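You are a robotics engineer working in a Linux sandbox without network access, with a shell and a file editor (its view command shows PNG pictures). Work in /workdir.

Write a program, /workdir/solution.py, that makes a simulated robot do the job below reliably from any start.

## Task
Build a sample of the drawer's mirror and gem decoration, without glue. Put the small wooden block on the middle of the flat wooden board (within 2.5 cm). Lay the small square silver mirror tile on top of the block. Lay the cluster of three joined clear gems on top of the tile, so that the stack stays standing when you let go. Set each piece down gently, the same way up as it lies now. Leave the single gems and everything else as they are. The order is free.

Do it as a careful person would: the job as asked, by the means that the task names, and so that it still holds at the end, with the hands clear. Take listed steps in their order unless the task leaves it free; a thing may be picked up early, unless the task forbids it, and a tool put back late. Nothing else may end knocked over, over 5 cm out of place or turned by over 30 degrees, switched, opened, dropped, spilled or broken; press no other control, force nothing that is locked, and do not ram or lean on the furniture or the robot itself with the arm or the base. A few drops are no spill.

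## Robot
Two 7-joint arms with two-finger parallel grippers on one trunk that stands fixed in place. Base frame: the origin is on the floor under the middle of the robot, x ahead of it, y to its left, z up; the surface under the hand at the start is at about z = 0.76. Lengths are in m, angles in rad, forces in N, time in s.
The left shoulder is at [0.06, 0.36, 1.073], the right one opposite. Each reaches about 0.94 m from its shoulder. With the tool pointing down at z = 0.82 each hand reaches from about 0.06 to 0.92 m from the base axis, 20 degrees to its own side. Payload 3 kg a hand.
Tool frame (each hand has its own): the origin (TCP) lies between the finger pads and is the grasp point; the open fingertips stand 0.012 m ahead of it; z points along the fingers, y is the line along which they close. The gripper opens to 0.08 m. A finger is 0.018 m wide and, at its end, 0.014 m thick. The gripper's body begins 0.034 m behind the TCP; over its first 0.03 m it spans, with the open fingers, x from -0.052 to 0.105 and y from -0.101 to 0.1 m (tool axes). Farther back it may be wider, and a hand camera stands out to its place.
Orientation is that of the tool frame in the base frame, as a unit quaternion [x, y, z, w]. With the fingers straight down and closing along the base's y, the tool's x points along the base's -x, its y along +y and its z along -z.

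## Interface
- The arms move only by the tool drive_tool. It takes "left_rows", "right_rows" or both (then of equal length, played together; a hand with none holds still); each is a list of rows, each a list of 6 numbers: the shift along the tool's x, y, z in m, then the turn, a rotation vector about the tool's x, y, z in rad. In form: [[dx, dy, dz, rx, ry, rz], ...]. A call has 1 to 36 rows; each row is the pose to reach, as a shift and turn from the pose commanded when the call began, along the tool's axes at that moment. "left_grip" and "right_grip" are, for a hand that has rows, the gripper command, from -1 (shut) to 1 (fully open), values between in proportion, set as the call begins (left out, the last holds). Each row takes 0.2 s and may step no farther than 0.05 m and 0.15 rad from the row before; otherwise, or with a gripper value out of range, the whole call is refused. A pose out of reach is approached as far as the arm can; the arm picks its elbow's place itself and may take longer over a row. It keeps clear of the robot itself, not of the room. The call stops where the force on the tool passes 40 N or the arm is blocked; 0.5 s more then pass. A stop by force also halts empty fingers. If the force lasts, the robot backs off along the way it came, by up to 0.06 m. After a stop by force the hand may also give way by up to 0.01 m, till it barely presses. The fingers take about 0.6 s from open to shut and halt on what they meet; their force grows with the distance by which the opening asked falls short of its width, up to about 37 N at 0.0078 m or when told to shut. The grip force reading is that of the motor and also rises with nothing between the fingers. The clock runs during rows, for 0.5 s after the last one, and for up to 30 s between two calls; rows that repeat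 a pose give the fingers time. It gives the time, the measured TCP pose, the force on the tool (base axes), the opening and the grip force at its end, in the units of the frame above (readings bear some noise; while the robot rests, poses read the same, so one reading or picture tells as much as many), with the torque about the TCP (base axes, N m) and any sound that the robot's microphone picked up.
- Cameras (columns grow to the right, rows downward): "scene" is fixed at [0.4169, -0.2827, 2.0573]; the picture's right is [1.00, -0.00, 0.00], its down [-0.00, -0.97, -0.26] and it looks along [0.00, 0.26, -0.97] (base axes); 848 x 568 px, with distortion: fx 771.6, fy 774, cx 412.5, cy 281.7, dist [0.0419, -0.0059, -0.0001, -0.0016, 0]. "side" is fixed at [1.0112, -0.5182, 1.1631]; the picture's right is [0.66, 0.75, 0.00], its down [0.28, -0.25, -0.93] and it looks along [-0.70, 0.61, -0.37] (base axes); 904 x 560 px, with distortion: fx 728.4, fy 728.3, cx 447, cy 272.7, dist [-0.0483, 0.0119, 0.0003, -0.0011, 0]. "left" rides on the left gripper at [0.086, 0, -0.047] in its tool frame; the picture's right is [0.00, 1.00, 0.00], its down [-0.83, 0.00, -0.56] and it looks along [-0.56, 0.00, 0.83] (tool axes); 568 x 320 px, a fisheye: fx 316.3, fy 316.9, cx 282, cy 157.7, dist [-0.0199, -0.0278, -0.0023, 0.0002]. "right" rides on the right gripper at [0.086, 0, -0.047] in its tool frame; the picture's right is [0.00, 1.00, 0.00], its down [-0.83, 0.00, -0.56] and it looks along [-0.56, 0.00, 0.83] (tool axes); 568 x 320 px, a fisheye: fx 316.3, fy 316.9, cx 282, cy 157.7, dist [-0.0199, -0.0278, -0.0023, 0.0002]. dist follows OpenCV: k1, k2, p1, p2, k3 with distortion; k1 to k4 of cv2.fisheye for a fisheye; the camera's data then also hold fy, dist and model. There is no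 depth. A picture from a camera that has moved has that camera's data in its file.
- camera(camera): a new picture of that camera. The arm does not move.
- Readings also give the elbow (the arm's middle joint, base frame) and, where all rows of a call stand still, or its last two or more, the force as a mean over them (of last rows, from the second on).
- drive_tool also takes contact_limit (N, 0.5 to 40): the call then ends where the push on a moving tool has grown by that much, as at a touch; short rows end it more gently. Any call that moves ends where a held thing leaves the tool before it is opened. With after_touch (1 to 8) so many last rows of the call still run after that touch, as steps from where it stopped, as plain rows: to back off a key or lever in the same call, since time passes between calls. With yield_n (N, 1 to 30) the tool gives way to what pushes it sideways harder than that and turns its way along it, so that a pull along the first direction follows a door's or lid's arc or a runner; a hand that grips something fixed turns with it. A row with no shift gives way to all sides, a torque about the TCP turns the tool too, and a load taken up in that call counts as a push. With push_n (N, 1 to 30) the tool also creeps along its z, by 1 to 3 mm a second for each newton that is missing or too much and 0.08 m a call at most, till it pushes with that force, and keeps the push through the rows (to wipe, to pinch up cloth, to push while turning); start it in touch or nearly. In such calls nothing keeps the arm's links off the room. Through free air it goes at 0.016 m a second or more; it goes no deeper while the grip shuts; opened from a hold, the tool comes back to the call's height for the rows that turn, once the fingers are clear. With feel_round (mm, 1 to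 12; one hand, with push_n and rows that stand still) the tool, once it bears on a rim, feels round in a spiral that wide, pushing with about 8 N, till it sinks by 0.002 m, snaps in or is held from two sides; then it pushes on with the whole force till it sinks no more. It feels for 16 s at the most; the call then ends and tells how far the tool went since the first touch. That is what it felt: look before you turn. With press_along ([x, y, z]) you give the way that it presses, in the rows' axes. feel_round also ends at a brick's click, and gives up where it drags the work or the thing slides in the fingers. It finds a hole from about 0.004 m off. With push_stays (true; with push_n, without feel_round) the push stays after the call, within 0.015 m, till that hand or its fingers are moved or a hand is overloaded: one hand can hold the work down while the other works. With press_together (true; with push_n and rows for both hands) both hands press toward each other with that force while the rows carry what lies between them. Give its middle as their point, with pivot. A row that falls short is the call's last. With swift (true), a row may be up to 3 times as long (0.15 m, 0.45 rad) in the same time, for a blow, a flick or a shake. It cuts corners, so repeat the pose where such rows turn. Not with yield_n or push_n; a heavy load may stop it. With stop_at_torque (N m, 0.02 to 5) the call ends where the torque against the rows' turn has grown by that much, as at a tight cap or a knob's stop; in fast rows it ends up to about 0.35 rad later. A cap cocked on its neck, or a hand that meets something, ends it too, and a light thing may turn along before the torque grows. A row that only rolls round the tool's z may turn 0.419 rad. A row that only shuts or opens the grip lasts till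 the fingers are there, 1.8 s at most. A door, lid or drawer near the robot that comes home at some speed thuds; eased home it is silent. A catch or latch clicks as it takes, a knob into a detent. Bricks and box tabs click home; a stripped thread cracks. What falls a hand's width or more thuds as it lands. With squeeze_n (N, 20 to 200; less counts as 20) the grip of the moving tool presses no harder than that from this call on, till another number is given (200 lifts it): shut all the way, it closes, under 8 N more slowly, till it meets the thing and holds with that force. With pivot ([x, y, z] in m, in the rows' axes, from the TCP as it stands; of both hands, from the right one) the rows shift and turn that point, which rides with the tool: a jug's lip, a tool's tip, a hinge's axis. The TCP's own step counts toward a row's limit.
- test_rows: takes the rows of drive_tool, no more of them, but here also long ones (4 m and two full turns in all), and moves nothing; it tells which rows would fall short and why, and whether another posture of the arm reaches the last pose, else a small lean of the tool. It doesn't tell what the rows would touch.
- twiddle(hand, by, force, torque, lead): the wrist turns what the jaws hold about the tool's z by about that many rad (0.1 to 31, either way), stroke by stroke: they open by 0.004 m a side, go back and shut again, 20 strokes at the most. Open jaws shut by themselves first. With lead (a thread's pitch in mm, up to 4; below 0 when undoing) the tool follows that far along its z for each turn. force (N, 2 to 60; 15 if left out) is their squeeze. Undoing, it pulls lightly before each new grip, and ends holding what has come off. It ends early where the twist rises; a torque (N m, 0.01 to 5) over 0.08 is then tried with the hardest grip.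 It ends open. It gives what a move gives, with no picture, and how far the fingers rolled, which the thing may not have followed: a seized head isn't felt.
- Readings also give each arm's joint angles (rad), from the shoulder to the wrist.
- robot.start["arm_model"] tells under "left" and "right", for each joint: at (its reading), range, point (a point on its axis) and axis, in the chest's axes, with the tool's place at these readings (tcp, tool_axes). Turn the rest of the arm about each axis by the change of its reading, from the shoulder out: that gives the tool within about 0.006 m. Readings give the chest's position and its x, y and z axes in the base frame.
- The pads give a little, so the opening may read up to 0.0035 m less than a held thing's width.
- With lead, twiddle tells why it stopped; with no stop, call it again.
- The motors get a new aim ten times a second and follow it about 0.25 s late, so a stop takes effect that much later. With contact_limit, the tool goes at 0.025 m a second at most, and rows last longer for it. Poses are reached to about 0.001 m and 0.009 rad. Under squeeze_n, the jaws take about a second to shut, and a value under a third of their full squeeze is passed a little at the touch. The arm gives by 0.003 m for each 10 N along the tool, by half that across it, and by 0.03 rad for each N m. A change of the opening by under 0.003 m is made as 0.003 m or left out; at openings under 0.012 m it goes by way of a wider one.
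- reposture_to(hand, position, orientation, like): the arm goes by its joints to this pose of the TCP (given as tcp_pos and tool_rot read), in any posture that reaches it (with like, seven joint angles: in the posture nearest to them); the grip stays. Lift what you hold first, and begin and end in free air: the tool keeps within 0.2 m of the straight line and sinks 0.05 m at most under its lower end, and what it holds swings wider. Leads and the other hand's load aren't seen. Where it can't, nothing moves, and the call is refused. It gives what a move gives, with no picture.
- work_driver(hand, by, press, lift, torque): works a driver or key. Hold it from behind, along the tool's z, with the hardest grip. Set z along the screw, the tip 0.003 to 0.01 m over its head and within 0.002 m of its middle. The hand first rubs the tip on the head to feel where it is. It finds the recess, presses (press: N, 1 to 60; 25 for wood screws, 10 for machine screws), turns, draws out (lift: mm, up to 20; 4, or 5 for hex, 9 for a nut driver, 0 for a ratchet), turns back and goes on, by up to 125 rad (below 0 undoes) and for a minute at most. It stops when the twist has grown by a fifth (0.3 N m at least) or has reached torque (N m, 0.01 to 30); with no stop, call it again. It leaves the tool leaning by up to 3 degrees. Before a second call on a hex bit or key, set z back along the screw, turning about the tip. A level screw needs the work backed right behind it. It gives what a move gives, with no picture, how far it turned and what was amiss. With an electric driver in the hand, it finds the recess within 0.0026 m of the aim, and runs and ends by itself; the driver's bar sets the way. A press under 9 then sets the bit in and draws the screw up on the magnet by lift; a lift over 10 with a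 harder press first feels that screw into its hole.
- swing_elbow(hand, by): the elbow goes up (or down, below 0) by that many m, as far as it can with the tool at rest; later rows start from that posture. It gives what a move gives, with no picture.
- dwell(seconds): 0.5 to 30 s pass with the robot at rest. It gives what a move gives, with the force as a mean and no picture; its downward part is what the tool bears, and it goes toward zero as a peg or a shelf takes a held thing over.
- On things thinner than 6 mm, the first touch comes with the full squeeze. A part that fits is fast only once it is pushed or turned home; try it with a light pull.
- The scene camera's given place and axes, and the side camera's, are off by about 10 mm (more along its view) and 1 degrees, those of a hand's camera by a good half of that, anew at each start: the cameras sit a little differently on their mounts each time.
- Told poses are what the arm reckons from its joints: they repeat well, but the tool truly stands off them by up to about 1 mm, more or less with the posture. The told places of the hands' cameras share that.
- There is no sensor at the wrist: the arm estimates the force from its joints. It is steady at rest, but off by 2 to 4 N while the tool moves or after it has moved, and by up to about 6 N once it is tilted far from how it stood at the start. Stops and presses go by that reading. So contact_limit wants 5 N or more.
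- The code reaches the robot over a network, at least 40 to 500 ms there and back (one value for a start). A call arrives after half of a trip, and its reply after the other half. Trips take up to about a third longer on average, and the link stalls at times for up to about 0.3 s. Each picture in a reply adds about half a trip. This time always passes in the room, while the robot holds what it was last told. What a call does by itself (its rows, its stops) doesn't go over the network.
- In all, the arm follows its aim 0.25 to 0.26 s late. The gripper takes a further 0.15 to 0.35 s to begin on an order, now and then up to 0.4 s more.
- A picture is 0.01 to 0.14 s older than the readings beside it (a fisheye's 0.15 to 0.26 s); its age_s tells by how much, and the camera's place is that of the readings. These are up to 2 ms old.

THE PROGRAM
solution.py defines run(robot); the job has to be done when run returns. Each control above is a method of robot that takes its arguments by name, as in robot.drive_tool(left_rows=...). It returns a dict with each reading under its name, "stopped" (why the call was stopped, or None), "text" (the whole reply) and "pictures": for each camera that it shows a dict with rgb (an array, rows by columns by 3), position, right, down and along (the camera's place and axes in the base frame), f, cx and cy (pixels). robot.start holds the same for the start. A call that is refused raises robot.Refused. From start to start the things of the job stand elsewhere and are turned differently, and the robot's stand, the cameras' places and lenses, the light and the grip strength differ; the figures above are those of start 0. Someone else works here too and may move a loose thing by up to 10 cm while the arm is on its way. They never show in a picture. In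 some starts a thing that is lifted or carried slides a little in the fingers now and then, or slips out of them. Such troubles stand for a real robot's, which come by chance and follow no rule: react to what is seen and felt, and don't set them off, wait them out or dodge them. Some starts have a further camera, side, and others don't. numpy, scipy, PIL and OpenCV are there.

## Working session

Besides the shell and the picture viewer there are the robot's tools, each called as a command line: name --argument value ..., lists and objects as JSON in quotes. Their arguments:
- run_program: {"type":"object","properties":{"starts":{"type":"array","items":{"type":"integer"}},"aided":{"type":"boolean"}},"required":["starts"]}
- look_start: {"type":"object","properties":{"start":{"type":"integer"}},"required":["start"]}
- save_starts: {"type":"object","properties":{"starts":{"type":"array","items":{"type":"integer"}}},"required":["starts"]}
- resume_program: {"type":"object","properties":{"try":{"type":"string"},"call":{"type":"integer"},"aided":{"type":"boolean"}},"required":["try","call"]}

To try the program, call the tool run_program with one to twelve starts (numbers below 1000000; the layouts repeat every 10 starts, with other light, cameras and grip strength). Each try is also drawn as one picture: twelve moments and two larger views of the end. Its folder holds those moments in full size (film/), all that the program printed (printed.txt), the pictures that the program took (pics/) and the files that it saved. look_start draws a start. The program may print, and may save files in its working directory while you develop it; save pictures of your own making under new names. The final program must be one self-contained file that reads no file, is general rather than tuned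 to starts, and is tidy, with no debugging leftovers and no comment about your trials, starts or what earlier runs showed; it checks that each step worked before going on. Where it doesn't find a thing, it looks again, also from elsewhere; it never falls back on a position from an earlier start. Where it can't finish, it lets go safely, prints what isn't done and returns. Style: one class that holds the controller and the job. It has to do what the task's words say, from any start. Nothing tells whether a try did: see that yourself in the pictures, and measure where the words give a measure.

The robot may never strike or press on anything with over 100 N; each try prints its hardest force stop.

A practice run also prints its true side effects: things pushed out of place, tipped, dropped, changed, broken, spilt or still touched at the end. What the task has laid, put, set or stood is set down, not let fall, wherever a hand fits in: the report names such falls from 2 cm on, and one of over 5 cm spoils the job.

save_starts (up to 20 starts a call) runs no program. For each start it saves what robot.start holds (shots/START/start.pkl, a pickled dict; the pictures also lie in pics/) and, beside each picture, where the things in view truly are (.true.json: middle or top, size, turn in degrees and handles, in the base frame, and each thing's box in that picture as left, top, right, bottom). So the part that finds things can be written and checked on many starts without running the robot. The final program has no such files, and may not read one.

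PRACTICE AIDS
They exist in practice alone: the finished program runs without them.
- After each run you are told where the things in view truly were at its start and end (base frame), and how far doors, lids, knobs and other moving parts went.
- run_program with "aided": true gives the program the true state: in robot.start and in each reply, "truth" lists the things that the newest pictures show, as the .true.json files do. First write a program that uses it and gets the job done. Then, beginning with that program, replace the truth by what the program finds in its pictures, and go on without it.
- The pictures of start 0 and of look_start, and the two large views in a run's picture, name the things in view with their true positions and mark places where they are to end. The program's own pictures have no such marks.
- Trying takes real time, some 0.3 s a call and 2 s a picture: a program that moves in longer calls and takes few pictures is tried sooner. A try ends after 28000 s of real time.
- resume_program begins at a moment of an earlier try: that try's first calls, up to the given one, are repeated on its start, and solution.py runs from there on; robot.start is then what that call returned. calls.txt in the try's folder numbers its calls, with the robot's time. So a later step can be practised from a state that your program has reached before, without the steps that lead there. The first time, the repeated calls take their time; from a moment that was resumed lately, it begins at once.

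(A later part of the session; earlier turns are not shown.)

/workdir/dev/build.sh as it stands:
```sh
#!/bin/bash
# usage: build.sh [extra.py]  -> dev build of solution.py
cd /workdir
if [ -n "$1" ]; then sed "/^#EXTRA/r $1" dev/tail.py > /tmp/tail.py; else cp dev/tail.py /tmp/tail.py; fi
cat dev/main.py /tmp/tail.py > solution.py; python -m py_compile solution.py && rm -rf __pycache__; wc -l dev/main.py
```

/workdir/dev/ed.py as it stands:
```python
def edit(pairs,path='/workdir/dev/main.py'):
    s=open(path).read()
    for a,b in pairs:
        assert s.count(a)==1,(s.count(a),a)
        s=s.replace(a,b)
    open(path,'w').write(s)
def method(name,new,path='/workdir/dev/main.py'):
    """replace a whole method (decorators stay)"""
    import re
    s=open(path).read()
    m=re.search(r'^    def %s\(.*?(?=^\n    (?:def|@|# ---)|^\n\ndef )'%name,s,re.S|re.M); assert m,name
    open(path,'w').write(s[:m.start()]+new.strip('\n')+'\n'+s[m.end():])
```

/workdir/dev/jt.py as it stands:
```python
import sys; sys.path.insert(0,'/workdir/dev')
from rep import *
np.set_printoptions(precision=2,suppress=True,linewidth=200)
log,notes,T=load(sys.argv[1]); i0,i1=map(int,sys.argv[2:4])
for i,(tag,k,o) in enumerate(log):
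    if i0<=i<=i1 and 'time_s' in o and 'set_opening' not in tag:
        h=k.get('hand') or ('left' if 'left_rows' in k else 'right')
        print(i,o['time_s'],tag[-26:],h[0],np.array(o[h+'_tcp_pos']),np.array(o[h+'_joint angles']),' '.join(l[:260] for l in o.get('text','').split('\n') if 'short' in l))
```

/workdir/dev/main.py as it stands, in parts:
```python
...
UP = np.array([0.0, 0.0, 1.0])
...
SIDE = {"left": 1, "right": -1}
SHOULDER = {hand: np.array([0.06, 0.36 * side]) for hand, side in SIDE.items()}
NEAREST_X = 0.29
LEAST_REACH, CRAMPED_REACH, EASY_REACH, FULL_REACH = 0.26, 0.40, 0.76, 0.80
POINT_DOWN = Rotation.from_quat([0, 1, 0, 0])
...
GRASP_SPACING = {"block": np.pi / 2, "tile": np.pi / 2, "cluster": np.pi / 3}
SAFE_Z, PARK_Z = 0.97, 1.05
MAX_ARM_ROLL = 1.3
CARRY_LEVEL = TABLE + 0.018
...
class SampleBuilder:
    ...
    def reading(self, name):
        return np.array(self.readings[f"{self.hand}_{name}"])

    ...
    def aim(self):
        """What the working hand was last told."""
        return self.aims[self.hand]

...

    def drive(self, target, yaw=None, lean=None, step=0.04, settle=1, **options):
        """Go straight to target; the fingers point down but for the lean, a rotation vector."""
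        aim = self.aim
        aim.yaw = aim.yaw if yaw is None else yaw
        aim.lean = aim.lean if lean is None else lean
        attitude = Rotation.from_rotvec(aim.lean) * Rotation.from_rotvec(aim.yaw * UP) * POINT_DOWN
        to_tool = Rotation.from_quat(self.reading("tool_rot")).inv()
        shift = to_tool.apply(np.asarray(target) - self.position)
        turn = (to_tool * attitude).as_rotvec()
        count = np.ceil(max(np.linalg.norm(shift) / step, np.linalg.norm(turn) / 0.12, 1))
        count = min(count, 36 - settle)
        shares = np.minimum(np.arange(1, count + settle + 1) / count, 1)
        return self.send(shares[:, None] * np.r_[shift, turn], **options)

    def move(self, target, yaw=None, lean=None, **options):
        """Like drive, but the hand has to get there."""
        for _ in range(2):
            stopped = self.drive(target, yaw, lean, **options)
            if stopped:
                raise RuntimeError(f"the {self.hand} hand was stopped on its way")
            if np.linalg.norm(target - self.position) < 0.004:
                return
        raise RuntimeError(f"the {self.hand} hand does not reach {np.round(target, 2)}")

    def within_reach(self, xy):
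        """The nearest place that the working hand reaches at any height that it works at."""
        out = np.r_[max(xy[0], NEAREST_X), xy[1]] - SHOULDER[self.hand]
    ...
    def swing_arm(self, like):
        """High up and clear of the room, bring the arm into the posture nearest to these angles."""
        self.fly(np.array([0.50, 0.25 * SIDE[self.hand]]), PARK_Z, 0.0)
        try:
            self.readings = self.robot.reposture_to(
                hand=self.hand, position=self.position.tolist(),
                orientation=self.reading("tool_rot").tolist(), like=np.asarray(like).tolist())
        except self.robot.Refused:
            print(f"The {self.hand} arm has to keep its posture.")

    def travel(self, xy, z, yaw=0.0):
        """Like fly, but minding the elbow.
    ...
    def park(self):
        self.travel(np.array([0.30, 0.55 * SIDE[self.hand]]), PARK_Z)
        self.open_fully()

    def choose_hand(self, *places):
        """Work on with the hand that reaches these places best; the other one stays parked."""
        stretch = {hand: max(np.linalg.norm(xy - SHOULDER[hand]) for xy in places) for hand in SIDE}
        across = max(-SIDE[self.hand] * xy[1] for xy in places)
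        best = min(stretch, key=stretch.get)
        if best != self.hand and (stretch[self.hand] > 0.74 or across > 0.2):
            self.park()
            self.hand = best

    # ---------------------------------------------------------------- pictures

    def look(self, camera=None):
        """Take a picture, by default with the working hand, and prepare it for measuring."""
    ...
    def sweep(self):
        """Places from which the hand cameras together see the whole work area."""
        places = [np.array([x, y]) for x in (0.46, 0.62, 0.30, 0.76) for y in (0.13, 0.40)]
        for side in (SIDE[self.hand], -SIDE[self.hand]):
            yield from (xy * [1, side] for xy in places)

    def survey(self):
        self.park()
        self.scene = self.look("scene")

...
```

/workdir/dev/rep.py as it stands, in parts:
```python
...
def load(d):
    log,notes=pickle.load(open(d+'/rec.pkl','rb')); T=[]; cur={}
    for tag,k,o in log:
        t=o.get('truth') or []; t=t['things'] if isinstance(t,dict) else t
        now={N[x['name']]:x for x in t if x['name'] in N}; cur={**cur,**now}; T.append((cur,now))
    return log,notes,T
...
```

run_program --starts '[72]' --aided true

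```text
start 72: the program ran to its end; ended at 539 s after 225 calls; force stops 1, the hardest at 40 N; side effects: none; picture: runs/028_start72/film.png
truly, at the start (base frame, m): wooden block middle [0.584, 0.368, 0.772], turned -97.0 degrees; trial board middle [0.673, 0.028, 0.764], turned 162.0 degrees; mirror tile middle [0.657, -0.335, 0.761], turned 90.0 degrees; gem cluster middle [0.748, 0.151, 0.763], turned 76.0 degrees; clear gem middle [0.878, 0.313, 0.767], turned -137.0 degrees; clear gem middle [0.886, 0.338, 0.767], turned 154.0 degrees; clear gem middle [0.899, 0.297, 0.767], turned -8.0 degrees; white dish middle [0.905, 0.325, 0.773], turned -90.0 degrees; clear gem middle [0.907, 0.321, 0.767], turned -133.0 degrees; clear gem middle [0.914, 0.343, 0.767], turned -67.0 degrees; clear gem middle [0.935, 0.327, 0.767], turned -128.0 degrees; black gem middle [0.882, 0.455, 0.767], turned 67.0 degrees; orange gem middle [0.88, 0.492, 0.767], turned 91.0 degrees
truly, at the end (base frame, m): wooden block middle [0.584, 0.368, 0.772], turned -97.0 degrees; trial board middle [0.673, 0.028, 0.764], turned 162.0 degrees; mirror tile middle [0.657, -0.335, 0.761], turned 90.0 degrees; gem cluster middle [0.748, 0.151, 0.763], turned 76.0 degrees
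left 0.32 -0.32 ok 0.5>0.2 0
left 0.29 -0.3 ok 0.3>0.2 0
left 0.29 -0.36 ok 0.2>0.2 0
left 0.29 -0.4 the left hand does not reach [ 0.29 -0.4   0.97]w 1 (row 1: the arm would meet the other arm; short by 0.035 m and 0.017 rad) 0.0>0.2 0
left 0.32 0.32 ok -0.7>1.9 1
left 0.31 0.36 the left hand does not reach [0.31 0.36 0.9 ]w 2 (row 2: joint 2, 4 at its end (1 is at the shoulder); short by 0.006 m and 0.0 rad) -0.9>1.4 2
left 0.33 0.36 ok -0.5>1.9 2
left 0.31 0.4 the left hand does not reach [0.31 0.4  0.82]w 1 (row 1: the arm would meet the robot's body; short by 0.01 m and 0.0 rad) -0.8>-1.1 3
left 0.3 0.28 the left hand does not reach [0.3  0.28 0.82]w 1 (row 1: the arm would meet the robot's body; short by 0.01 m and 0.0 rad) -1.0>-1.1 2
right 0.32 -0.32 ok 0.5>0.3 0
right 0.29 -0.3 ok 0.4>0.2 0
right 0.29 -0.36 ok 0.2>0.2 0
right 0.29 -0.4 the right hand was stopped on its way 0.0>0.2 0
right 0.32 0.32 ok -0.7>1.9 1
right 0.31 0.36 the right hand does not reach [ 0.31 -0.36  0.9 ]ow 2 (row 2: joint 2, 4 at its end (1 is at the shoulder); short by 0.007 m and 0.0 rad) -0.9>1.4 2
right 0.33 0.36 ok -0.5>2.0 2
right 0.31 0.4 ok -0.8>1.9 2
right 0.3 0.28 the right hand does not reach [ 0.3  -0.28  0.82]ow 1 (row 1: the arm would meet the robot's body; short by 0.01 m and 0.0 rad) 0.8>-1.1 2
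Not done: the block, tile, cluster could not be put in place.
calls 226 pics 0 cpu 1
```

```bash
cd /workdir/dev; cat > e35.py <<'E'
from ed import *
edit([
('SAFE_Z, PARK_Z = 0.97, 1.05\n','SAFE_Z, SWING_Z, PARK_Z = 0.97, 1.05, 1.27\n'),
('0.25 * SIDE[self.hand]]), PARK_Z, 0.0)','0.25 * SIDE[self.hand]]), SWING_Z, 0.0)'),
('for x in (0.46, 0.62, 0.30, 0.76)','for x in (0.46, 0.62, 0.33, 0.76)'),
])
method('choose_hand','''    def choose_hand(self, *places):
        """Work on with the hand that is least stretched or cramped at these places."""
        def strain(hand):
            distances = np.linalg.norm(places - SHOULDER[hand], axis=1)
            return max(distances.max(), 1.2 - 1.6 * distances.min())

        across = max(-SIDE[self.hand] * xy[1] for xy in places)
        best = min(SIDE, key=strain)
        if best != self.hand and (strain(self.hand) > 0.74 or across > 0.2):
            self.park()
            self.hand = best
''')
E
python e35.py; cat > x_near.py <<'E'
    def build(s):
        s.hand='right'; s.park(); s.hand='left'; s.survey()
        for hand in('left','right'):
            s.hand=hand; k=SIDE[hand]
            for x,y in ((.32,-.37),(.29,-.40),(.33,-.39),(.32,.32)):
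                n=len(s.robot.log); j=0
                try:
                    s.travel(np.array([x,y*k]),SAFE_Z); s.travel(np.array([x,y*k]),SAFE_Z,1.5); s.travel(np.array([x,y*k]),SAFE_Z,-1.5); j=s.reading('joint angles')[2]; s.travel(np.array([x,y*k]),.90); s.travel(np.array([x,y*k]),.815,1.5); s.travel(np.array([x,y*k]),.815,-1.5); s.travel(np.array([x,y*k]),.775,0.); r='ok'
                except RuntimeError as e: r=str(e)+' '.join(l[60:160] for l in s.readings['text'].split('\n') if 'short' in l)
                print(hand,x,y,r,'%.1f>%.1f'%(j,s.reading('joint angles')[2]),sum('like' in l[1] for l in s.robot.log[n:]))
            s.park(); print(s.reading('joint angles'),s.reading('elbow'))
E
./build.sh dev/x_near.py
```

```text
1223 dev/main.py
```

run_program --starts '[72]' --aided true

```text
start 72: the program ran to its end; ended at 55 s after 29 calls; force stops 0; side effects: none; picture: runs/029_start72/film.png
truly, at the start (base frame, m): wooden block middle [0.584, 0.368, 0.772], turned -97.0 degrees; trial board middle [0.673, 0.028, 0.764], turned 162.0 degrees; mirror tile middle [0.657, -0.335, 0.761], turned 90.0 degrees; gem cluster middle [0.748, 0.151, 0.763], turned 76.0 degrees; clear gem middle [0.878, 0.313, 0.767], turned -137.0 degrees; clear gem middle [0.886, 0.338, 0.767], turned 154.0 degrees; clear gem middle [0.899, 0.297, 0.767], turned -8.0 degrees; white dish middle [0.905, 0.325, 0.773], turned -90.0 degrees; clear gem middle [0.907, 0.321, 0.767], turned -133.0 degrees; clear gem middle [0.914, 0.343, 0.767], turned -67.0 degrees; clear gem middle [0.935, 0.327, 0.767], turned -128.0 degrees; black gem middle [0.882, 0.455, 0.767], turned 67.0 degrees; orange gem middle [0.88, 0.492, 0.767], turned 91.0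 degrees
truly, at the end (base frame, m): wooden block middle [0.584, 0.368, 0.772], turned -97.0 degrees; trial board middle [0.673, 0.028, 0.764], turned 162.0 degrees; mirror tile middle [0.657, -0.335, 0.761], turned 90.0 degrees; gem cluster middle [0.748, 0.151, 0.763], turned 76.0 degrees
left 0.32 -0.37 the left hand does not reach [ 0.32 -0.37  0.82]w 1 (row 1: the arm would meet the other arm; short by 0.009 m and 0.035 rad) 0.5>-0.8 1
left 0.29 -0.4 the left hand does not reach [ 0.32 -0.37  0.97]w 1 (row 1: the arm would meet the other arm; short by 0.018 m and 0.087 rad) 0.0>-0.8 0
left 0.33 -0.39 the left hand does not reach [ 0.32 -0.37  0.97]w 1 (row 1: the arm would meet the other arm; short by 0.018 m and 0.087 rad) 0.0>-0.8 0
left 0.32 0.32 the left hand does not reach [ 0.32 -0.36  0.97]w 1 (row 1: the arm would meet the other arm; short by 0.018 m and 0.087 rad) 0.0>-0.8 0
Giving up: the left hand does not reach [ 0.32 -0.36  0.97].
The hand could not be parked: the left hand does not reach [ 0.32 -0.36  0.97].
Not done: the block, tile, cluster could not be put in place.
calls 30 pics 1 cpu 0
```

```bash
cd /workdir/dev; python jt.py ../runs/029_start72 1 20 | cut -c1-260
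```

```text
1 3.4 park/travel/fly/move r [ 0.3  -0.55  1.27] [-0.06 -0.84 -0.35  2.23 -0.26  1.72 -0.34] 
2 6.8 urvey/park/travel/fly/move l [0.3  0.55 1.27] [-0.14 -0.81 -0.31  2.23 -0.22  1.7  -0.39] 
4 13.0 travel/fly/move l [ 0.32 -0.37  0.97] [ 0.83  1.02  0.79  0.97 -0.66  1.37  1.46] 
5 16.9 travel/fly/move l [ 0.32 -0.37  0.97] [ 1.78  1.3  -1.4   0.93  1.25  1.59  2.07] left hand out of reach, approached as far as the arm can: row 11 (row 11: the arm would meet the other arm; short by 0.0 m and 0.07 rad)
6 21.8 travel/swing_arm/fly/move l [0.5  0.25 1.05] [ 2.04  0.8  -1.96  2.36  0.77  1.26 -0.35] 
7 26.8 travel/swing_arm l [0.5  0.25 1.05] [ 0.21 -0.26  0.04  2.41  0.01  0.98  0.24] 
8 31.0 travel/fly/move l [ 0.32 -0.37  0.97] [ 0.99  0.93  0.45  0.98 -0.37  1.31 -0.13] 
9 34.4 travel/fly/move l [ 0.32 -0.37  0.97] [ 1.1   0.88  0.22  1.   -0.18  1.27  1.3 ] 
10 38.0 travel/fly/move l [ 0.32 -0.37  0.9 ] [ 1.1   0.95  0.21  1.07 -0.19  1.14  1.31] 
11 40.9 travel/fly/move l [ 0.32 -0.37  0.9 ] [ 1.67  1.12 -0.85  1.02  0.78  1.28  2.07] left hand out of reach, approached as far as the arm can: row 11 (row 11: the arm would meet the other arm; short by 0.0 m and 0.14 rad)
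12 41.7 travel/fly/move l [ 0.32 -0.37  0.9 ] [ 1.67  1.12 -0.85  1.02  0.78  1.28  2.07] left hand out of reach, approached as far as the arm can: row 1 (row 1: the arm would meet the other arm; short by 0.009 m and 0.035 rad)
13 42.5 travel/fly/move l [ 0.32 -0.37  0.9 ] [ 1.67  1.12 -0.85  1.02  0.78  1.28  2.07] left hand out of reach, approached as far as the arm can: row 1 (row 1: the arm would meet the other arm; short by 0.009 m and 0.035 rad)
14 43.3 travel/fly/move l [ 0.32 -0.37  0.9 ] [ 1.67  1.12 -0.85  1.02  0.78  1.28  2.07] left hand out of reach, approached as far as the arm can: row 1 (row 1: the arm would meet the other arm; short by 0.018 m and 0.087 rad)
15 44.1 travel/fly/move l [ 0.32 -0.37  0.9 ] [ 1.67  1.12 -0.85  1.02  0.78  1.28  2.07] left hand out of reach, approached as far as the arm can: row 1 (row 1: the arm would meet the other arm; short by 0.018 m and 0.087 rad)
16 44.9 travel/fly/move l [ 0.32 -0.37  0.9 ] [ 1.67  1.12 -0.85  1.02  0.78  1.28  2.07] left hand out of reach, approached as far as the arm can: row 1 (row 1: the arm would meet the other arm; short by 0.018 m and 0.087 rad)
17 45.7 travel/fly/move l [ 0.32 -0.37  0.9 ] [ 1.67  1.12 -0.85  1.02  0.78  1.28  2.07] left hand out of reach, approached as far as the arm can: row 1 (row 1: the arm would meet the other arm; short by 0.018 m and 0.087 rad)
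18 46.5 travel/fly/move l [ 0.32 -0.37  0.9 ] [ 1.67  1.12 -0.85  1.02  0.78  1.28  2.07] left hand out of reach, approached as far as the arm can: row 1 (row 1: the arm would meet the other arm; short by 0.018 m and 0.087 rad)
19 47.3 travel/fly/move l [ 0.32 -0.37  0.9 ] [ 1.67  1.12 -0.85  1.02  0.78  1.28  2.07] left hand out of reach, approached as far as the arm can: row 1 (row 1: the arm would meet the other arm; short by 0.018 m and 0.087 rad)
20 48.1 travel/swing_arm/fly/move l [ 0.32 -0.37  0.9 ] [ 1.67  1.12 -0.85  1.02  0.78  1.28  2.07] left hand out of reach, approached as far as the arm can: row 1 (row 1: the arm would meet the other arm; short by 0.018 m and 0.087 rad)
```

View /workdir/runs/029_start72/film.png

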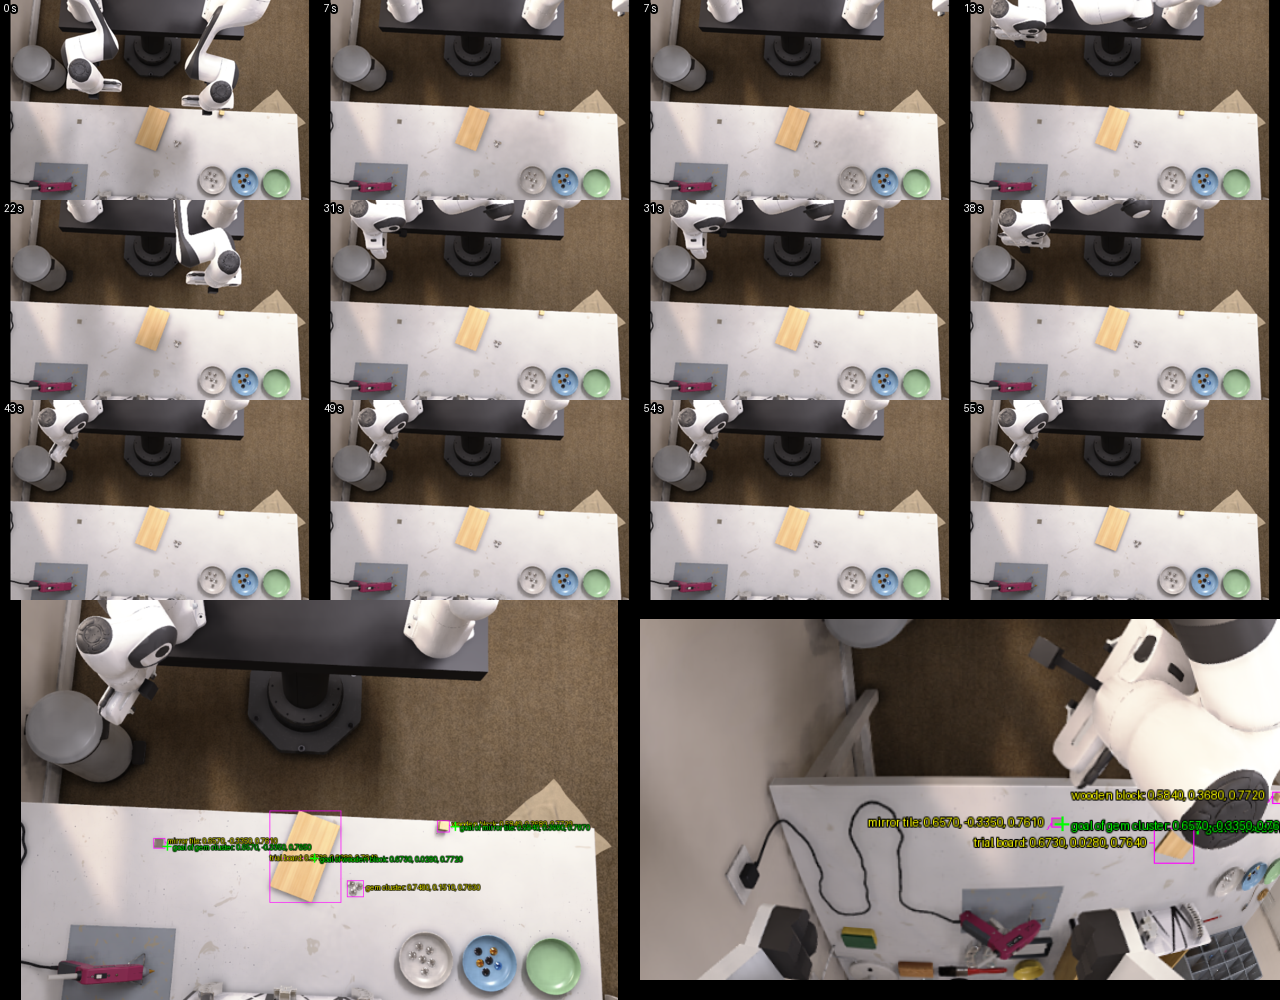

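```bash
cd /workdir/dev; cat > e36.py <<'E'
from ed import *
edit([
('return max(distances.max(), 1.2 - 1.6 * distances.min())','return max(distances.max(), FULL_REACH * (distances.min() < LEAST_REACH))'),
('FULL_REACH = 0.26, 0.40','FULL_REACH = 0.257, 0.40'),
('''        attitude = Rotation.from_rotvec(aim.lean) * Rotation.from_rotvec(aim.yaw * UP) * POINT_DOWN
        to_tool = Rotation.from_quat(self.reading("tool_rot")).inv()
        shift = to_tool.apply(np.asarray(target) - self.position)
        turn = (to_tool * attitude).as_rotvec()
''','''        shift, turn = self.way_to(target)
'''),
('''    def drive(self, target,''','''    def way_to(self, target):
        """The shift to target and the turn to the aimed attitude, in the tool's axes."""
        attitude = Rotation.from_rotvec(self.aim.lean) * Rotation.from_rotvec(self.aim.yaw * UP) * POINT_DOWN
        to_tool = Rotation.from_quat(self.reading("tool_rot")).inv()
        return to_tool.apply(target - self.position), (to_tool * attitude).as_rotvec()

    def drive(self, target,'''),
])
method('move','''    def move(self, target, yaw=None, lean=None, **options):
        """Like drive, but the hand has to get there; an attitude out of reach is taken back."""
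        before = self.aim.yaw, self.aim.lean
        for _ in range(2):
            if self.drive(target, yaw, lean, **options):
                raise RuntimeError(f"the {self.hand} hand was stopped on its way")
            shift, turn = np.linalg.norm(self.way_to(target), axis=1)
            if shift < 0.004 and turn < 0.06:
                return
        self.aim.yaw, self.aim.lean = before
        raise RuntimeError(f"the {self.hand} hand does not reach {np.round(target, 2)}")
''')
E
python e36.py; sed -i 's/(.32,-.37),(.29,-.40),(.33,-.39),(.32,.32)/(.32,-.37),(.29,-.32),(.30,-.39),(.32,.32)/; s/s.travel(np.array(\[x,y\*k\]),SAFE_Z,1.5); s.travel(np.array(\[x,y\*k\]),SAFE_Z,-1.5); //; s/s.travel(np.array(\[x,y\*k\]),.815,1.5); s.travel(np.array(\[x,y\*k\]),.815,-1.5); s.travel(np.array(\[x,y\*k\]),.775,0.); /[s.travel(np.array([x,y*k]),.815,a) or print(a,end=" ") for a in (.8,-.8,1.5,-1.5)]; /' x_near.py; ./build.sh dev/x_near.py; python - <<'E'
import sys,glob; sys.path.insert(0,'/workdir/dev')
from rep import *
from scipy.spatial.transform import Rotation as R
E=[]
for d in sorted(glob.glob('/workdir/runs/02[2-6]*')):
    try: log,notes,T=load(d)
    except Exception: continue
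    last=log[0][2]
    for tag,k,o in log[1:]:
        if 'time_s' not in o: continue
        for h in('left','right'):
            if h+'_rows' in k and tag.endswith('move') and not o['stopped']:
                goal=R.from_quat(last[h+'_tool_rot'])*R.from_rotvec(k[h+'_rows'][-1][3:]); E.append(((goal.inv()*R.from_quat(o[h+'_tool_rot'])).magnitude(),d[-11:],tag[-30:]))
        last=o
E.sort(); print(len(E),E[len(E)//2],E[int(len(E)*.99)],E[-8:])
E
```

```text
1228 dev/main.py
2637 (0.004898969687642658, '024_start65', 'h/close_in/confirm/travel/move') (0.01095434160756363, '025_start61', 'carry_to_stack/move_piece/move') [(0.011999856003110319, '025_start60', 'lay/find/search/travel/move'), (0.012074570334758311, '022_start55', 'lay/pick/travel/move'), (0.012277314922776976, '022_start56', 'e_stock/find_board/travel/move'), (0.012696355979948067, '025_start61', 'e_on_stack/confirm/travel/move'), (0.018110275272907886, '025_start62', 'lay/move_piece/move'), (0.025998535481832664, '025_start62', 'lay/move_piece/move'), (0.9976962706580146, '025_start62', 'lay/find/search/travel/move'), (1.0599709746629518, '025_start62', 'lay/find/search/travel/move')]
```

```bash
cd /workdir; ls; ls dev; cat dev/build.sh; cat dev/x_near.py; wc -l dev/main.py
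```

```text
dev
pics
runs
shots
solution.py
start0
base.py
build.sh
data.py
e30.py
e31.py
e32.py
e33.py
e34.py
e35.py
e36.py
ed.py
ev.py
jt.py
main.py
mont.py
mounts.pkl
mp.py
off.py
pics.py
rep.py
t1.py
t10.py
t11.py
t12.py
t13.py
t14.py
t15.py
t16.py
t17.py
t18.py
t19.py
t2.py
t20.py
t21.py
t22.py
t23.py
t24.py
t25.py
t26.py
t27.py
t28.py
t29.py
t3.py
t30.py
t31.py
t32.py
t4.py
t5.py
t6.py
t7.py
t8.py
t9.py
tail.py
tl.py
v1.py
v2.py
v3.py
v4.py
x_drop.py
x_drop2.py
x_flip.py
x_hold.py
x_lean.py
x_near.py
x_sites.py
x_sweep.py
x_twist.py
#!/bin/bash
# usage: build.sh [extra.py]  -> dev build of solution.py
cd /workdir
if [ -n "$1" ]; then sed "/^#EXTRA/r $1" dev/tail.py > /tmp/tail.py; else cp dev/tail.py /tmp/tail.py; fi
cat dev/main.py /tmp/tail.py > solution.py; python -m py_compile solution.py && rm -rf __pycache__; wc -l dev/main.py
    def build(s):
        s.hand='right'; s.park(); s.hand='left'; s.survey()
        for hand in('left','right'):
            s.hand=hand; k=SIDE[hand]
            for x,y in ((.32,-.37),(.29,-.32),(.30,-.39),(.32,.32)):
                n=len(s.robot.log); j=0
                try:
                    s.travel(np.array([x,y*k]),SAFE_Z); j=s.reading('joint angles')[2]; s.travel(np.array([x,y*k]),.90); [s.travel(np.array([x,y*k]),.815,a) or print(a,end=" ") for a in (.8,-.8,1.5,-1.5)]; r='ok'
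                except RuntimeError as e: r=str(e)+' '.join(l[60:160] for l in s.readings['text'].split('\n') if 'short' in l)
                print(hand,x,y,r,'%.1f>%.1f'%(j,s.reading('joint angles')[2]),sum('like' in l[1] for l in s.robot.log[n:]))
            s.park(); print(s.reading('joint angles'),s.reading('elbow'))
1228 dev/main.py
```

```bash
cd /workdir; sed -n 1,420p dev/main.py
```

```text
"""Stack a wooden block, a mirror tile and a gem cluster on the middle of a wooden board.

The pose of a piece is the middle of its underside, its yaw, and its lean about x and y, all in
the base frame; that of the board is [x, y, yaw]. A step that fails raises RuntimeError, and
the job goes on from what the cameras show next.
"""

from types import SimpleNamespace

import cv2
import numpy as np
from scipy.optimize import least_squares
from scipy.spatial.transform import Rotation

UP = np.array([0.0, 0.0, 1.0])
CORNERS = np.array([(1, 1), (-1, 1), (-1, -1), (1, -1)])

# The things of the job.
TABLE = 0.76
BOARD_HALF = np.array([0.100, 0.055])
BOARD_TOP = TABLE + 0.009
PIECES = ("block", "tile", "cluster")
HEIGHT = {"block": 0.024, "tile": 0.002, "cluster": 0.006}
WIDTH = {"block": 0.022, "tile": 0.024, "cluster": 0.036}
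SYMMETRY = {"block": np.pi / 2, "tile": np.pi / 2, "cluster": 2 * np.pi / 3}
GEM_RADIUS, GEM_OFFSET = 0.010, 0.0118
GEM_ANGLES = np.arange(3) * 2 * np.pi / 3

# Where they are to end.
GOAL_LEVEL = {"block": BOARD_TOP, "tile": BOARD_TOP + 0.024, "cluster": BOARD_TOP + 0.026}
TOLERANCE = {"block": 0.012, "tile": 0.006, "cluster": 0.006}

# The robot.
SIDE = {"left": 1, "right": -1}
SHOULDER = {hand: np.array([0.06, 0.36 * side]) for hand, side in SIDE.items()}
NEAREST_X = 0.29
LEAST_REACH, CRAMPED_REACH, EASY_REACH, FULL_REACH = 0.257, 0.40, 0.76, 0.80
POINT_DOWN = Rotation.from_quat([0, 1, 0, 0])
FINGERTIP = 0.012
FULL_OPENING = 0.08
GRASP_HEIGHT = {"block": 0.012, "tile": 0.0, "cluster": 0.0}
GRASP_SPACING = {"block": np.pi / 2, "tile": np.pi / 2, "cluster": np.pi / 3}
SAFE_Z, SWING_Z, PARK_Z = 0.97, 1.05, 1.27
MAX_ARM_ROLL = 1.3
CARRY_LEVEL = TABLE + 0.018
CLEARANCE = 0.010
MEETING = np.array([0.48, 0.0, 0.97])
WORK_CENTRE, WORK_REACH = np.array([0.56, 0.0]), np.array([0.32, 0.62])

WOOD_WARMTH = 0.29
GOOD_MATCH, FAINT_MATCH = 0.48, 0.37
MAX_ROUNDS = 30


class SampleBuilder:
    """Controller and job."""

    def __init__(self, robot):
        self.robot = robot
        self.readings = robot.start
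        self.hand = "left"
        self.aims = {hand: SimpleNamespace(yaw=0.0, lean=np.zeros(3), opening=FULL_OPENING) for hand in SIDE}
        self.mounts = {}
        self.neutral = {}
        self.outlines = {piece: self.outline(piece) for piece in PIECES}
        self.scene = None
        self.board = None
        self.where = {}
        self.built = 0
        self.held = None
        self.last_held = {}
        self.in_the_way = []
        self.failed_grasps = []
        self.overlooked = set()

    # ---------------------------------------------------------------- geometry

    @staticmethod
    def wrap(angle, period):
        return (angle + period / 2) % period - period / 2

    @staticmethod
    def heading(angle):
        return np.stack([np.cos(angle), np.sin(angle)], -1)

    @staticmethod
    def turned(vectors, angle):
        cos, sin = np.cos(angle), np.sin(angle)
        return np.asarray(vectors) @ np.array([[cos, sin], [-sin, cos]])

    @staticmethod
    def placed(points, poses):
        """The model's points at each of the poses."""
        turns = (Rotation.from_rotvec(poses[:, 4:] @ np.eye(2, 3))
                 * Rotation.from_rotvec(poses[:, 3:4] * UP))
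        moved = points.reshape(-1, 3) @ turns.inv().as_matrix() + poses[:, None, :3]
        return moved.reshape(len(poses), *points.shape)

    def gem_rings(self, radius, z, span):
        """Points on the outer arc of each of the cluster's three gems."""
        arcs = self.heading(GEM_ANGLES[:, None] + np.linspace(-span, span, 9))
        xy = GEM_OFFSET * self.heading(GEM_ANGLES)[:, None] + radius * arcs
        return np.dstack([xy, np.full(xy.shape[:2], z)])

    def outline(self, piece):
        """A piece's edges as (start, end, normal, normal); one shows if either face does."""
        if piece == "cluster":
            rings = self.gem_rings(GEM_RADIUS, 0.001, 2.1)
            return np.array([(a, b, UP, UP) for ring in rings for a, b in zip(ring, ring[1:])])
        edges = []
        for out in np.array([(1.0, 0, 0), (0, 1, 0), (-1, 0, 0), (0, -1, 0)]):
            along = np.cross(UP, out)
            if piece == "block":
                rims = ((0.011, HEIGHT[piece], UP), (0.011, 0.0, out))
                corner = 0.011 * (out + along)
                edges.append((corner + 0.002 * UP, corner + 0.022 * UP, out, along))
            else:
                rims = ((0.012, 0.001, UP), (0.0106, HEIGHT[piece], UP))
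            for half, z, normal in rims:
                middle = half * out + z * UP
                edges += [(middle, middle + s * half * along, normal, normal) for s in (-0.9, 0.9)]
        return np.array(edges)

    def rim_points(self, piece, pose):
        return self.placed(self.outlines[piece][:, :2], pose[None]).reshape(-1, 3)

    def face_points(self, piece):
        return self.outlines[piece][:, 1] * [0.6, 0.6, 0] + [0, 0, HEIGHT[piece]]

    def outside_board(self, xy):
        """Distance from the board's rim, below zero on the board."""
        return (abs(self.turned(xy - self.board[:2], -self.board[2])) - BOARD_HALF).max(-1)

    def seated(self, piece, poses):
        """The poses with the height and lean that table, board or the board's rim give them."""
        local = self.turned(poses[:, :2] - self.board[:2], -self.board[2])
        beyond = self.turned(local - np.clip(local, -BOARD_HALF, BOARD_HALF), self.board[2])
        gap = np.linalg.norm(beyond, axis=1)
        out = beyond / np.maximum(gap, 1e-9)[:, None]
        rim = self.placed(self.outlines[piece][:, 1], poses * [0, 0, 0, 1, 0, 0])
        extent = (rim[..., :2] * out[:, None]).sum(-1)
        foot, head = extent.max(1), -extent.min(1)
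        lean = np.arctan2(BOARD_TOP - TABLE, gap + 0.85 * foot)
        lean *= gap < head * np.cos(lean)
        z = np.where(gap > 0, TABLE + foot * np.sin(lean), BOARD_TOP)
        return np.c_[poses[:, :2], z, poses[:, 3], lean[:, None] * self.turned(out, np.pi / 2)]

    @staticmethod
    def ground(pose):
        """The height of what the piece's lowest part rests on."""
        return TABLE if pose[4:].any() else pose[2]

    def outside_piece(self, piece, xy):
        pose = self.where[piece]
        local = self.turned(xy - pose[:2], -pose[3])
        if piece != "cluster":
            return abs(local).max(-1) - WIDTH[piece] / 2
        gems = GEM_OFFSET * self.heading(GEM_ANGLES)
        return np.linalg.norm(local[..., None, :] - gems, axis=-1).min(-1) - GEM_RADIUS

    def clearance(self, xy, level, piece):
        """Least distance from the points to the board and other pieces that rise above level."""
        gaps = [self.outside_piece(other, xy).min() for other, pose in self.where.items()
                if other != piece and pose[2] + HEIGHT[other] > level + 0.001]
        if level < BOARD_TOP - 0.001:
            gaps.append(self.outside_board(xy).min())
        return min(gaps, default=1.0)

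    def stack_middle(self):
        """Where the next piece belongs."""
        if not self.built:
            return self.board[:2]
        return np.mean([self.where[piece][:2] for piece in PIECES[:self.built]], axis=0)

    def shift_stack(self, shift):
        for piece in PIECES[:self.built]:
            self.where[piece][:2] += shift

    # ---------------------------------------------------------------- arms

    def reading(self, name):
        return np.array(self.readings[f"{self.hand}_{name}"])

    @property
    def aim(self):
        """What the working hand was last told."""
        return self.aims[self.hand]

    @property
    def position(self):
        return self.reading("tcp_pos")

    def send(self, rows, **options):
        """Play rows with the working hand; tells why they stopped early, if they did."""
        options[f"{self.hand}_rows"] = np.asarray(rows, float).tolist()
        self.readings = self.robot.drive_tool(**options)
        return self.readings["stopped"]

    def way_to(self, target):
        """The shift to target and the turn to the aimed attitude, in the tool's axes."""
        attitude = Rotation.from_rotvec(self.aim.lean) * Rotation.from_rotvec(self.aim.yaw * UP) * POINT_DOWN
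        to_tool = Rotation.from_quat(self.reading("tool_rot")).inv()
        return to_tool.apply(target - self.position), (to_tool * attitude).as_rotvec()

    def drive(self, target, yaw=None, lean=None, step=0.04, settle=1, **options):
        """Go straight to target; the fingers point down but for the lean, a rotation vector."""
        aim = self.aim
        aim.yaw = aim.yaw if yaw is None else yaw
        aim.lean = aim.lean if lean is None else lean
        shift, turn = self.way_to(target)
        count = np.ceil(max(np.linalg.norm(shift) / step, np.linalg.norm(turn) / 0.12, 1))
        count = min(count, 36 - settle)
        shares = np.minimum(np.arange(1, count + settle + 1) / count, 1)
        return self.send(shares[:, None] * np.r_[shift, turn], **options)

    def move(self, target, yaw=None, lean=None, **options):
        """Like drive, but the hand has to get there; an attitude out of reach is taken back."""
        before = self.aim.yaw, self.aim.lean
        for _ in range(2):
            if self.drive(target, yaw, lean, **options):
                raise RuntimeError(f"the {self.hand} hand was stopped on its way")
            shift, turn = np.linalg.norm(self.way_to(target), axis=1)
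            if shift < 0.004 and turn < 0.06:
                return
        self.aim.yaw, self.aim.lean = before
        raise RuntimeError(f"the {self.hand} hand does not reach {np.round(target, 2)}")

    def within_reach(self, xy):
        """The nearest place that the working hand reaches at any height that it works at."""
        out = np.r_[max(xy[0], NEAREST_X), xy[1]] - SHOULDER[self.hand]
        distance = np.linalg.norm(out)
        return SHOULDER[self.hand] + out * np.clip(distance, LEAST_REACH, EASY_REACH) / distance

    def fly(self, xy, z, yaw):
        """Take the empty hand somewhere: up first, across, and down ready to stop at a touch."""
        here = self.position
        near = np.linalg.norm(xy - here[:2]) < 0.08
        cruise = max(z, here[2] if near else SAFE_Z)
        rise = min(cruise, SAFE_Z)
        if rise > here[2] + 0.005:
            self.move(np.r_[here[:2] if near else self.within_reach(here[:2]), rise], settle=0)
        if abs(yaw - self.aim.yaw) > 2.5 or self.aim.lean.any():
            self.move(self.position, 0.0, np.zeros(3), settle=0)
        if np.linalg.norm(np.r_[xy, cruise] - self.position) > 0.003 or abs(yaw - self.aim.yaw) > 0.02:
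            self.move(np.r_[xy, cruise], yaw)
        if cruise > z + 0.002:
            self.move(np.r_[xy, z], yaw, step=0.01, contact_limit=12)

    def swing_arm(self, like):
        """High up and clear of the room, bring the arm into the posture nearest to these angles."""
        self.fly(np.array([0.50, 0.25 * SIDE[self.hand]]), SWING_Z, 0.0)
        try:
            self.readings = self.robot.reposture_to(
                hand=self.hand, position=self.position.tolist(),
                orientation=self.reading("tool_rot").tolist(), like=np.asarray(like).tolist())
        except self.robot.Refused:
            print(f"The {self.hand} arm has to keep its posture.")

    def travel(self, xy, z, yaw=0.0):
        """Like fly, but minding the elbow.

        Near the shoulder it has to lie to one side, and maybe only one will do; elsewhere it
        is kept upright, away from the joints' limits.
        """
        cramped = np.linalg.norm(xy - SHOULDER[self.hand]) < CRAMPED_REACH
        twisted = abs(self.reading("joint angles")[2]) > MAX_ARM_ROLL
        if twisted and not cramped and z >= SAFE_Z and self.held is None:
            self.swing_arm(self.robot.start[f"{self.hand}_joint angles"])
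        try:
            self.fly(xy, z, yaw)
        except RuntimeError:
            if self.readings["stopped"] or not cramped:
                raise
            self.swing_arm(self.reading("joint angles") * [-1, 1, -1, 1, -1, 1, -1])
            self.fly(xy, z, yaw)

    def feel_down(self, expected, leeway):
        """Sink till the tool bears on something within leeway of the expected height.

        Gives the height of the touch, or None. A touch at an odd height has to repeat.
        """
        xy, touch = self.position[:2], None
        upper, lower = expected + leeway + 0.001, expected - leeway - 0.003
        for _ in range(8):
            z = self.position[2]
            far = z > upper + 0.003
            goal = upper if far else max(lower, z - 0.017)
            if self.drive(np.r_[xy, goal], step=0.003 if far else 0.0005, settle=0, contact_limit=5):
                z = self.position[2]
                if abs(z - expected) < 0.0012 or (touch is not None and touch - z < 0.0006):
                    return z if abs(z - expected) < leeway else None
                touch = z
            elif goal == lower:
                break
        return None

    def set_opening(self, opening, rest=0):
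        self.aim.opening = min(opening, FULL_OPENING)
        grip = {f"{self.hand}_grip": float(2 * self.aim.opening / FULL_OPENING - 1)}
        self.send(np.zeros((1, 6)), squeeze_n=20, **grip)
        if rest:
            self.send(np.zeros((rest, 6)))

    def close_on(self, piece):
        self.set_opening(WIDTH[piece] - 0.0022, rest=3)
        if self.reading("width") > self.aim.opening + 0.0005 and self.reading("gripper_force") < 8:
            self.set_opening(self.aim.opening - 0.003, rest=3)
        if not self.gripping():
            raise RuntimeError(f"the fingers missed the {piece}")

    def open_fully(self):
        if self.aim.opening < FULL_OPENING:
            self.set_opening(FULL_OPENING)

    def gripping(self):
        return (self.reading("width") > self.aim.opening + 0.0005
                and self.reading("gripper_force") > 2)

    def park(self):
        self.travel(np.array([0.30, 0.55 * SIDE[self.hand]]), PARK_Z)
        self.open_fully()

    def choose_hand(self, *places):
        """Work on with the hand that is least stretched or cramped at these places."""
        def strain(hand):
            distances = np.linalg.norm(places - SHOULDER[hand], axis=1)
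            return max(distances.max(), FULL_REACH * (distances.min() < LEAST_REACH))

        across = max(-SIDE[self.hand] * xy[1] for xy in places)
        best = min(SIDE, key=strain)
        if best != self.hand and (strain(self.hand) > 0.74 or across > 0.2):
            self.park()
            self.hand = best

    # ---------------------------------------------------------------- pictures

    def look(self, camera=None):
        """Take a picture, by default with the working hand, and prepare it for measuring."""
        camera = camera or self.hand
        picture = self.robot.camera(camera=camera)["pictures"][camera]
        rgb = picture["rgb"].astype(np.float32)
        red, green, blue = np.moveaxis(np.log(rgb + 16), 2, 0)
        light, warm = (red + green + blue) / 3, red - blue
        bright = light > np.percentile(light, 60)
        neutral = np.percentile(warm[bright], 15)
        if camera == "scene" or self.position[2] > SAFE_Z - 0.02:
            self.neutral[camera] = neutral
        neutral = min(neutral, self.neutral.get(camera, neutral) + 0.05)
        view = SimpleNamespace(
            camera=camera, lens=picture, slopes={}, yellow=rgb[..., 0] - rgb[..., 2],
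            colour=np.dstack([light - np.median(light[bright]), warm - neutral,
                              green - (red + blue) / 2]),
            warmth=(warm - neutral) * np.interp(rgb[..., 0], (235, 255), (1, 1.4)).astype(np.float32),
            free=np.pad(np.ones_like(light[2:-2, 2:-2]), 2))
        view.grain = np.clip(np.hypot(*self.slopes(view, 0.7))[..., 0] / 0.2, 0, 1)
        self.remount(view, self.mounts.get(camera, np.zeros(6)))
        if camera == self.hand:
            self.mask_fingers(view)
        view.telling = view.free.copy()
        if self.board is not None:
            self.mask_board_rim(view)
        return view

    def look_from(self, xy, z, yaw=0.0):
        self.travel(self.within_reach(xy), z, yaw)
        if z > TABLE + 0.07:
            self.open_fully()
        return self.look()

    def mask_fingers(self, view):
        tool = Rotation.from_quat(self.reading("tool_rot"))
        margin = 0.001 if view.camera in self.mounts else 0.006
        profile = ((-margin, 0.011 + margin), (0.014 + margin, 0.011 + margin),
                   (0.034 + margin, -0.03), (-margin, -0.03))
        for side in (-1, 1):
            corners = [(x, side * (self.reading("width") / 2 + y), z)
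                       for x in (-0.008 - margin, 0.008 + margin) for y, z in profile]
            pixels = self.project(view, self.position + tool.apply(corners))
            cv2.fillConvexPoly(view.free, cv2.convexHull(np.round(pixels).astype(np.int32)), 0)

    def mask_board_rim(self, view):
        """Keep the board's own edges from passing for those of a piece."""
        corners = BOARD_HALF * CORNERS
        rim = np.linspace(corners, np.roll(corners, -1, 0), 20).transpose(1, 0, 2).reshape(-1, 2)
        rim = self.board[:2] + self.turned(rim, self.board[2])
        for z in np.linspace(TABLE, BOARD_TOP, 4):
            pixels = self.project(view, np.c_[rim, np.full(len(rim), z)])
            cv2.polylines(view.telling, [np.round(pixels).astype(np.int32)], True, 0, 3)

    def blank(self, mask, view, piece, pose):
        """Take a piece's silhouette out of a mask."""
        pixels = self.project(view, self.rim_points(piece, pose))
        hull = cv2.convexHull(np.round(pixels).astype(np.int32))
        cv2.fillConvexPoly(mask, hull, 0)
        cv2.polylines(mask, [hull], True, 0, 5)

    @staticmethod
    def remount(view, mount):
        """Correct the camera's told pose by a turn and a shift in its own axes."""
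        axes = np.array([view.lens[name] for name in ("right", "down", "along")])
        view.axes = Rotation.from_rotvec(mount[:3]).as_matrix() @ axes
        view.origin = np.array(view.lens["position"]) + mount[3:] @ axes

    @staticmethod
    def project(view, points):
        x, y, z = np.moveaxis(((points - view.origin) @ view.axes.T).astype(np.float32), -1, 0)
        lens = view.lens
        k = [float(value) for value in lens["dist"]]
        if lens["model"] == "fisheye":
            radius = np.maximum(np.hypot(x, y), 1e-9)
            angle = np.minimum(np.arctan2(radius, z), 1.3)
            s = angle * angle
            gain = angle * (1 + s * (k[0] + s * (k[1] + s * (k[2] + s * k[3])))) / radius
        else:
            z = np.maximum(z, 1e-3)
            s = np.minimum((x * x + y * y) / (z * z), 1)
            gain = (1 + s * (k[0] + s * k[1])) / z
        return np.stack([lens["cx"] + lens["f"] * gain * x, lens["cy"] + lens["fy"] * gain * y], -1)

    @staticmethod
```

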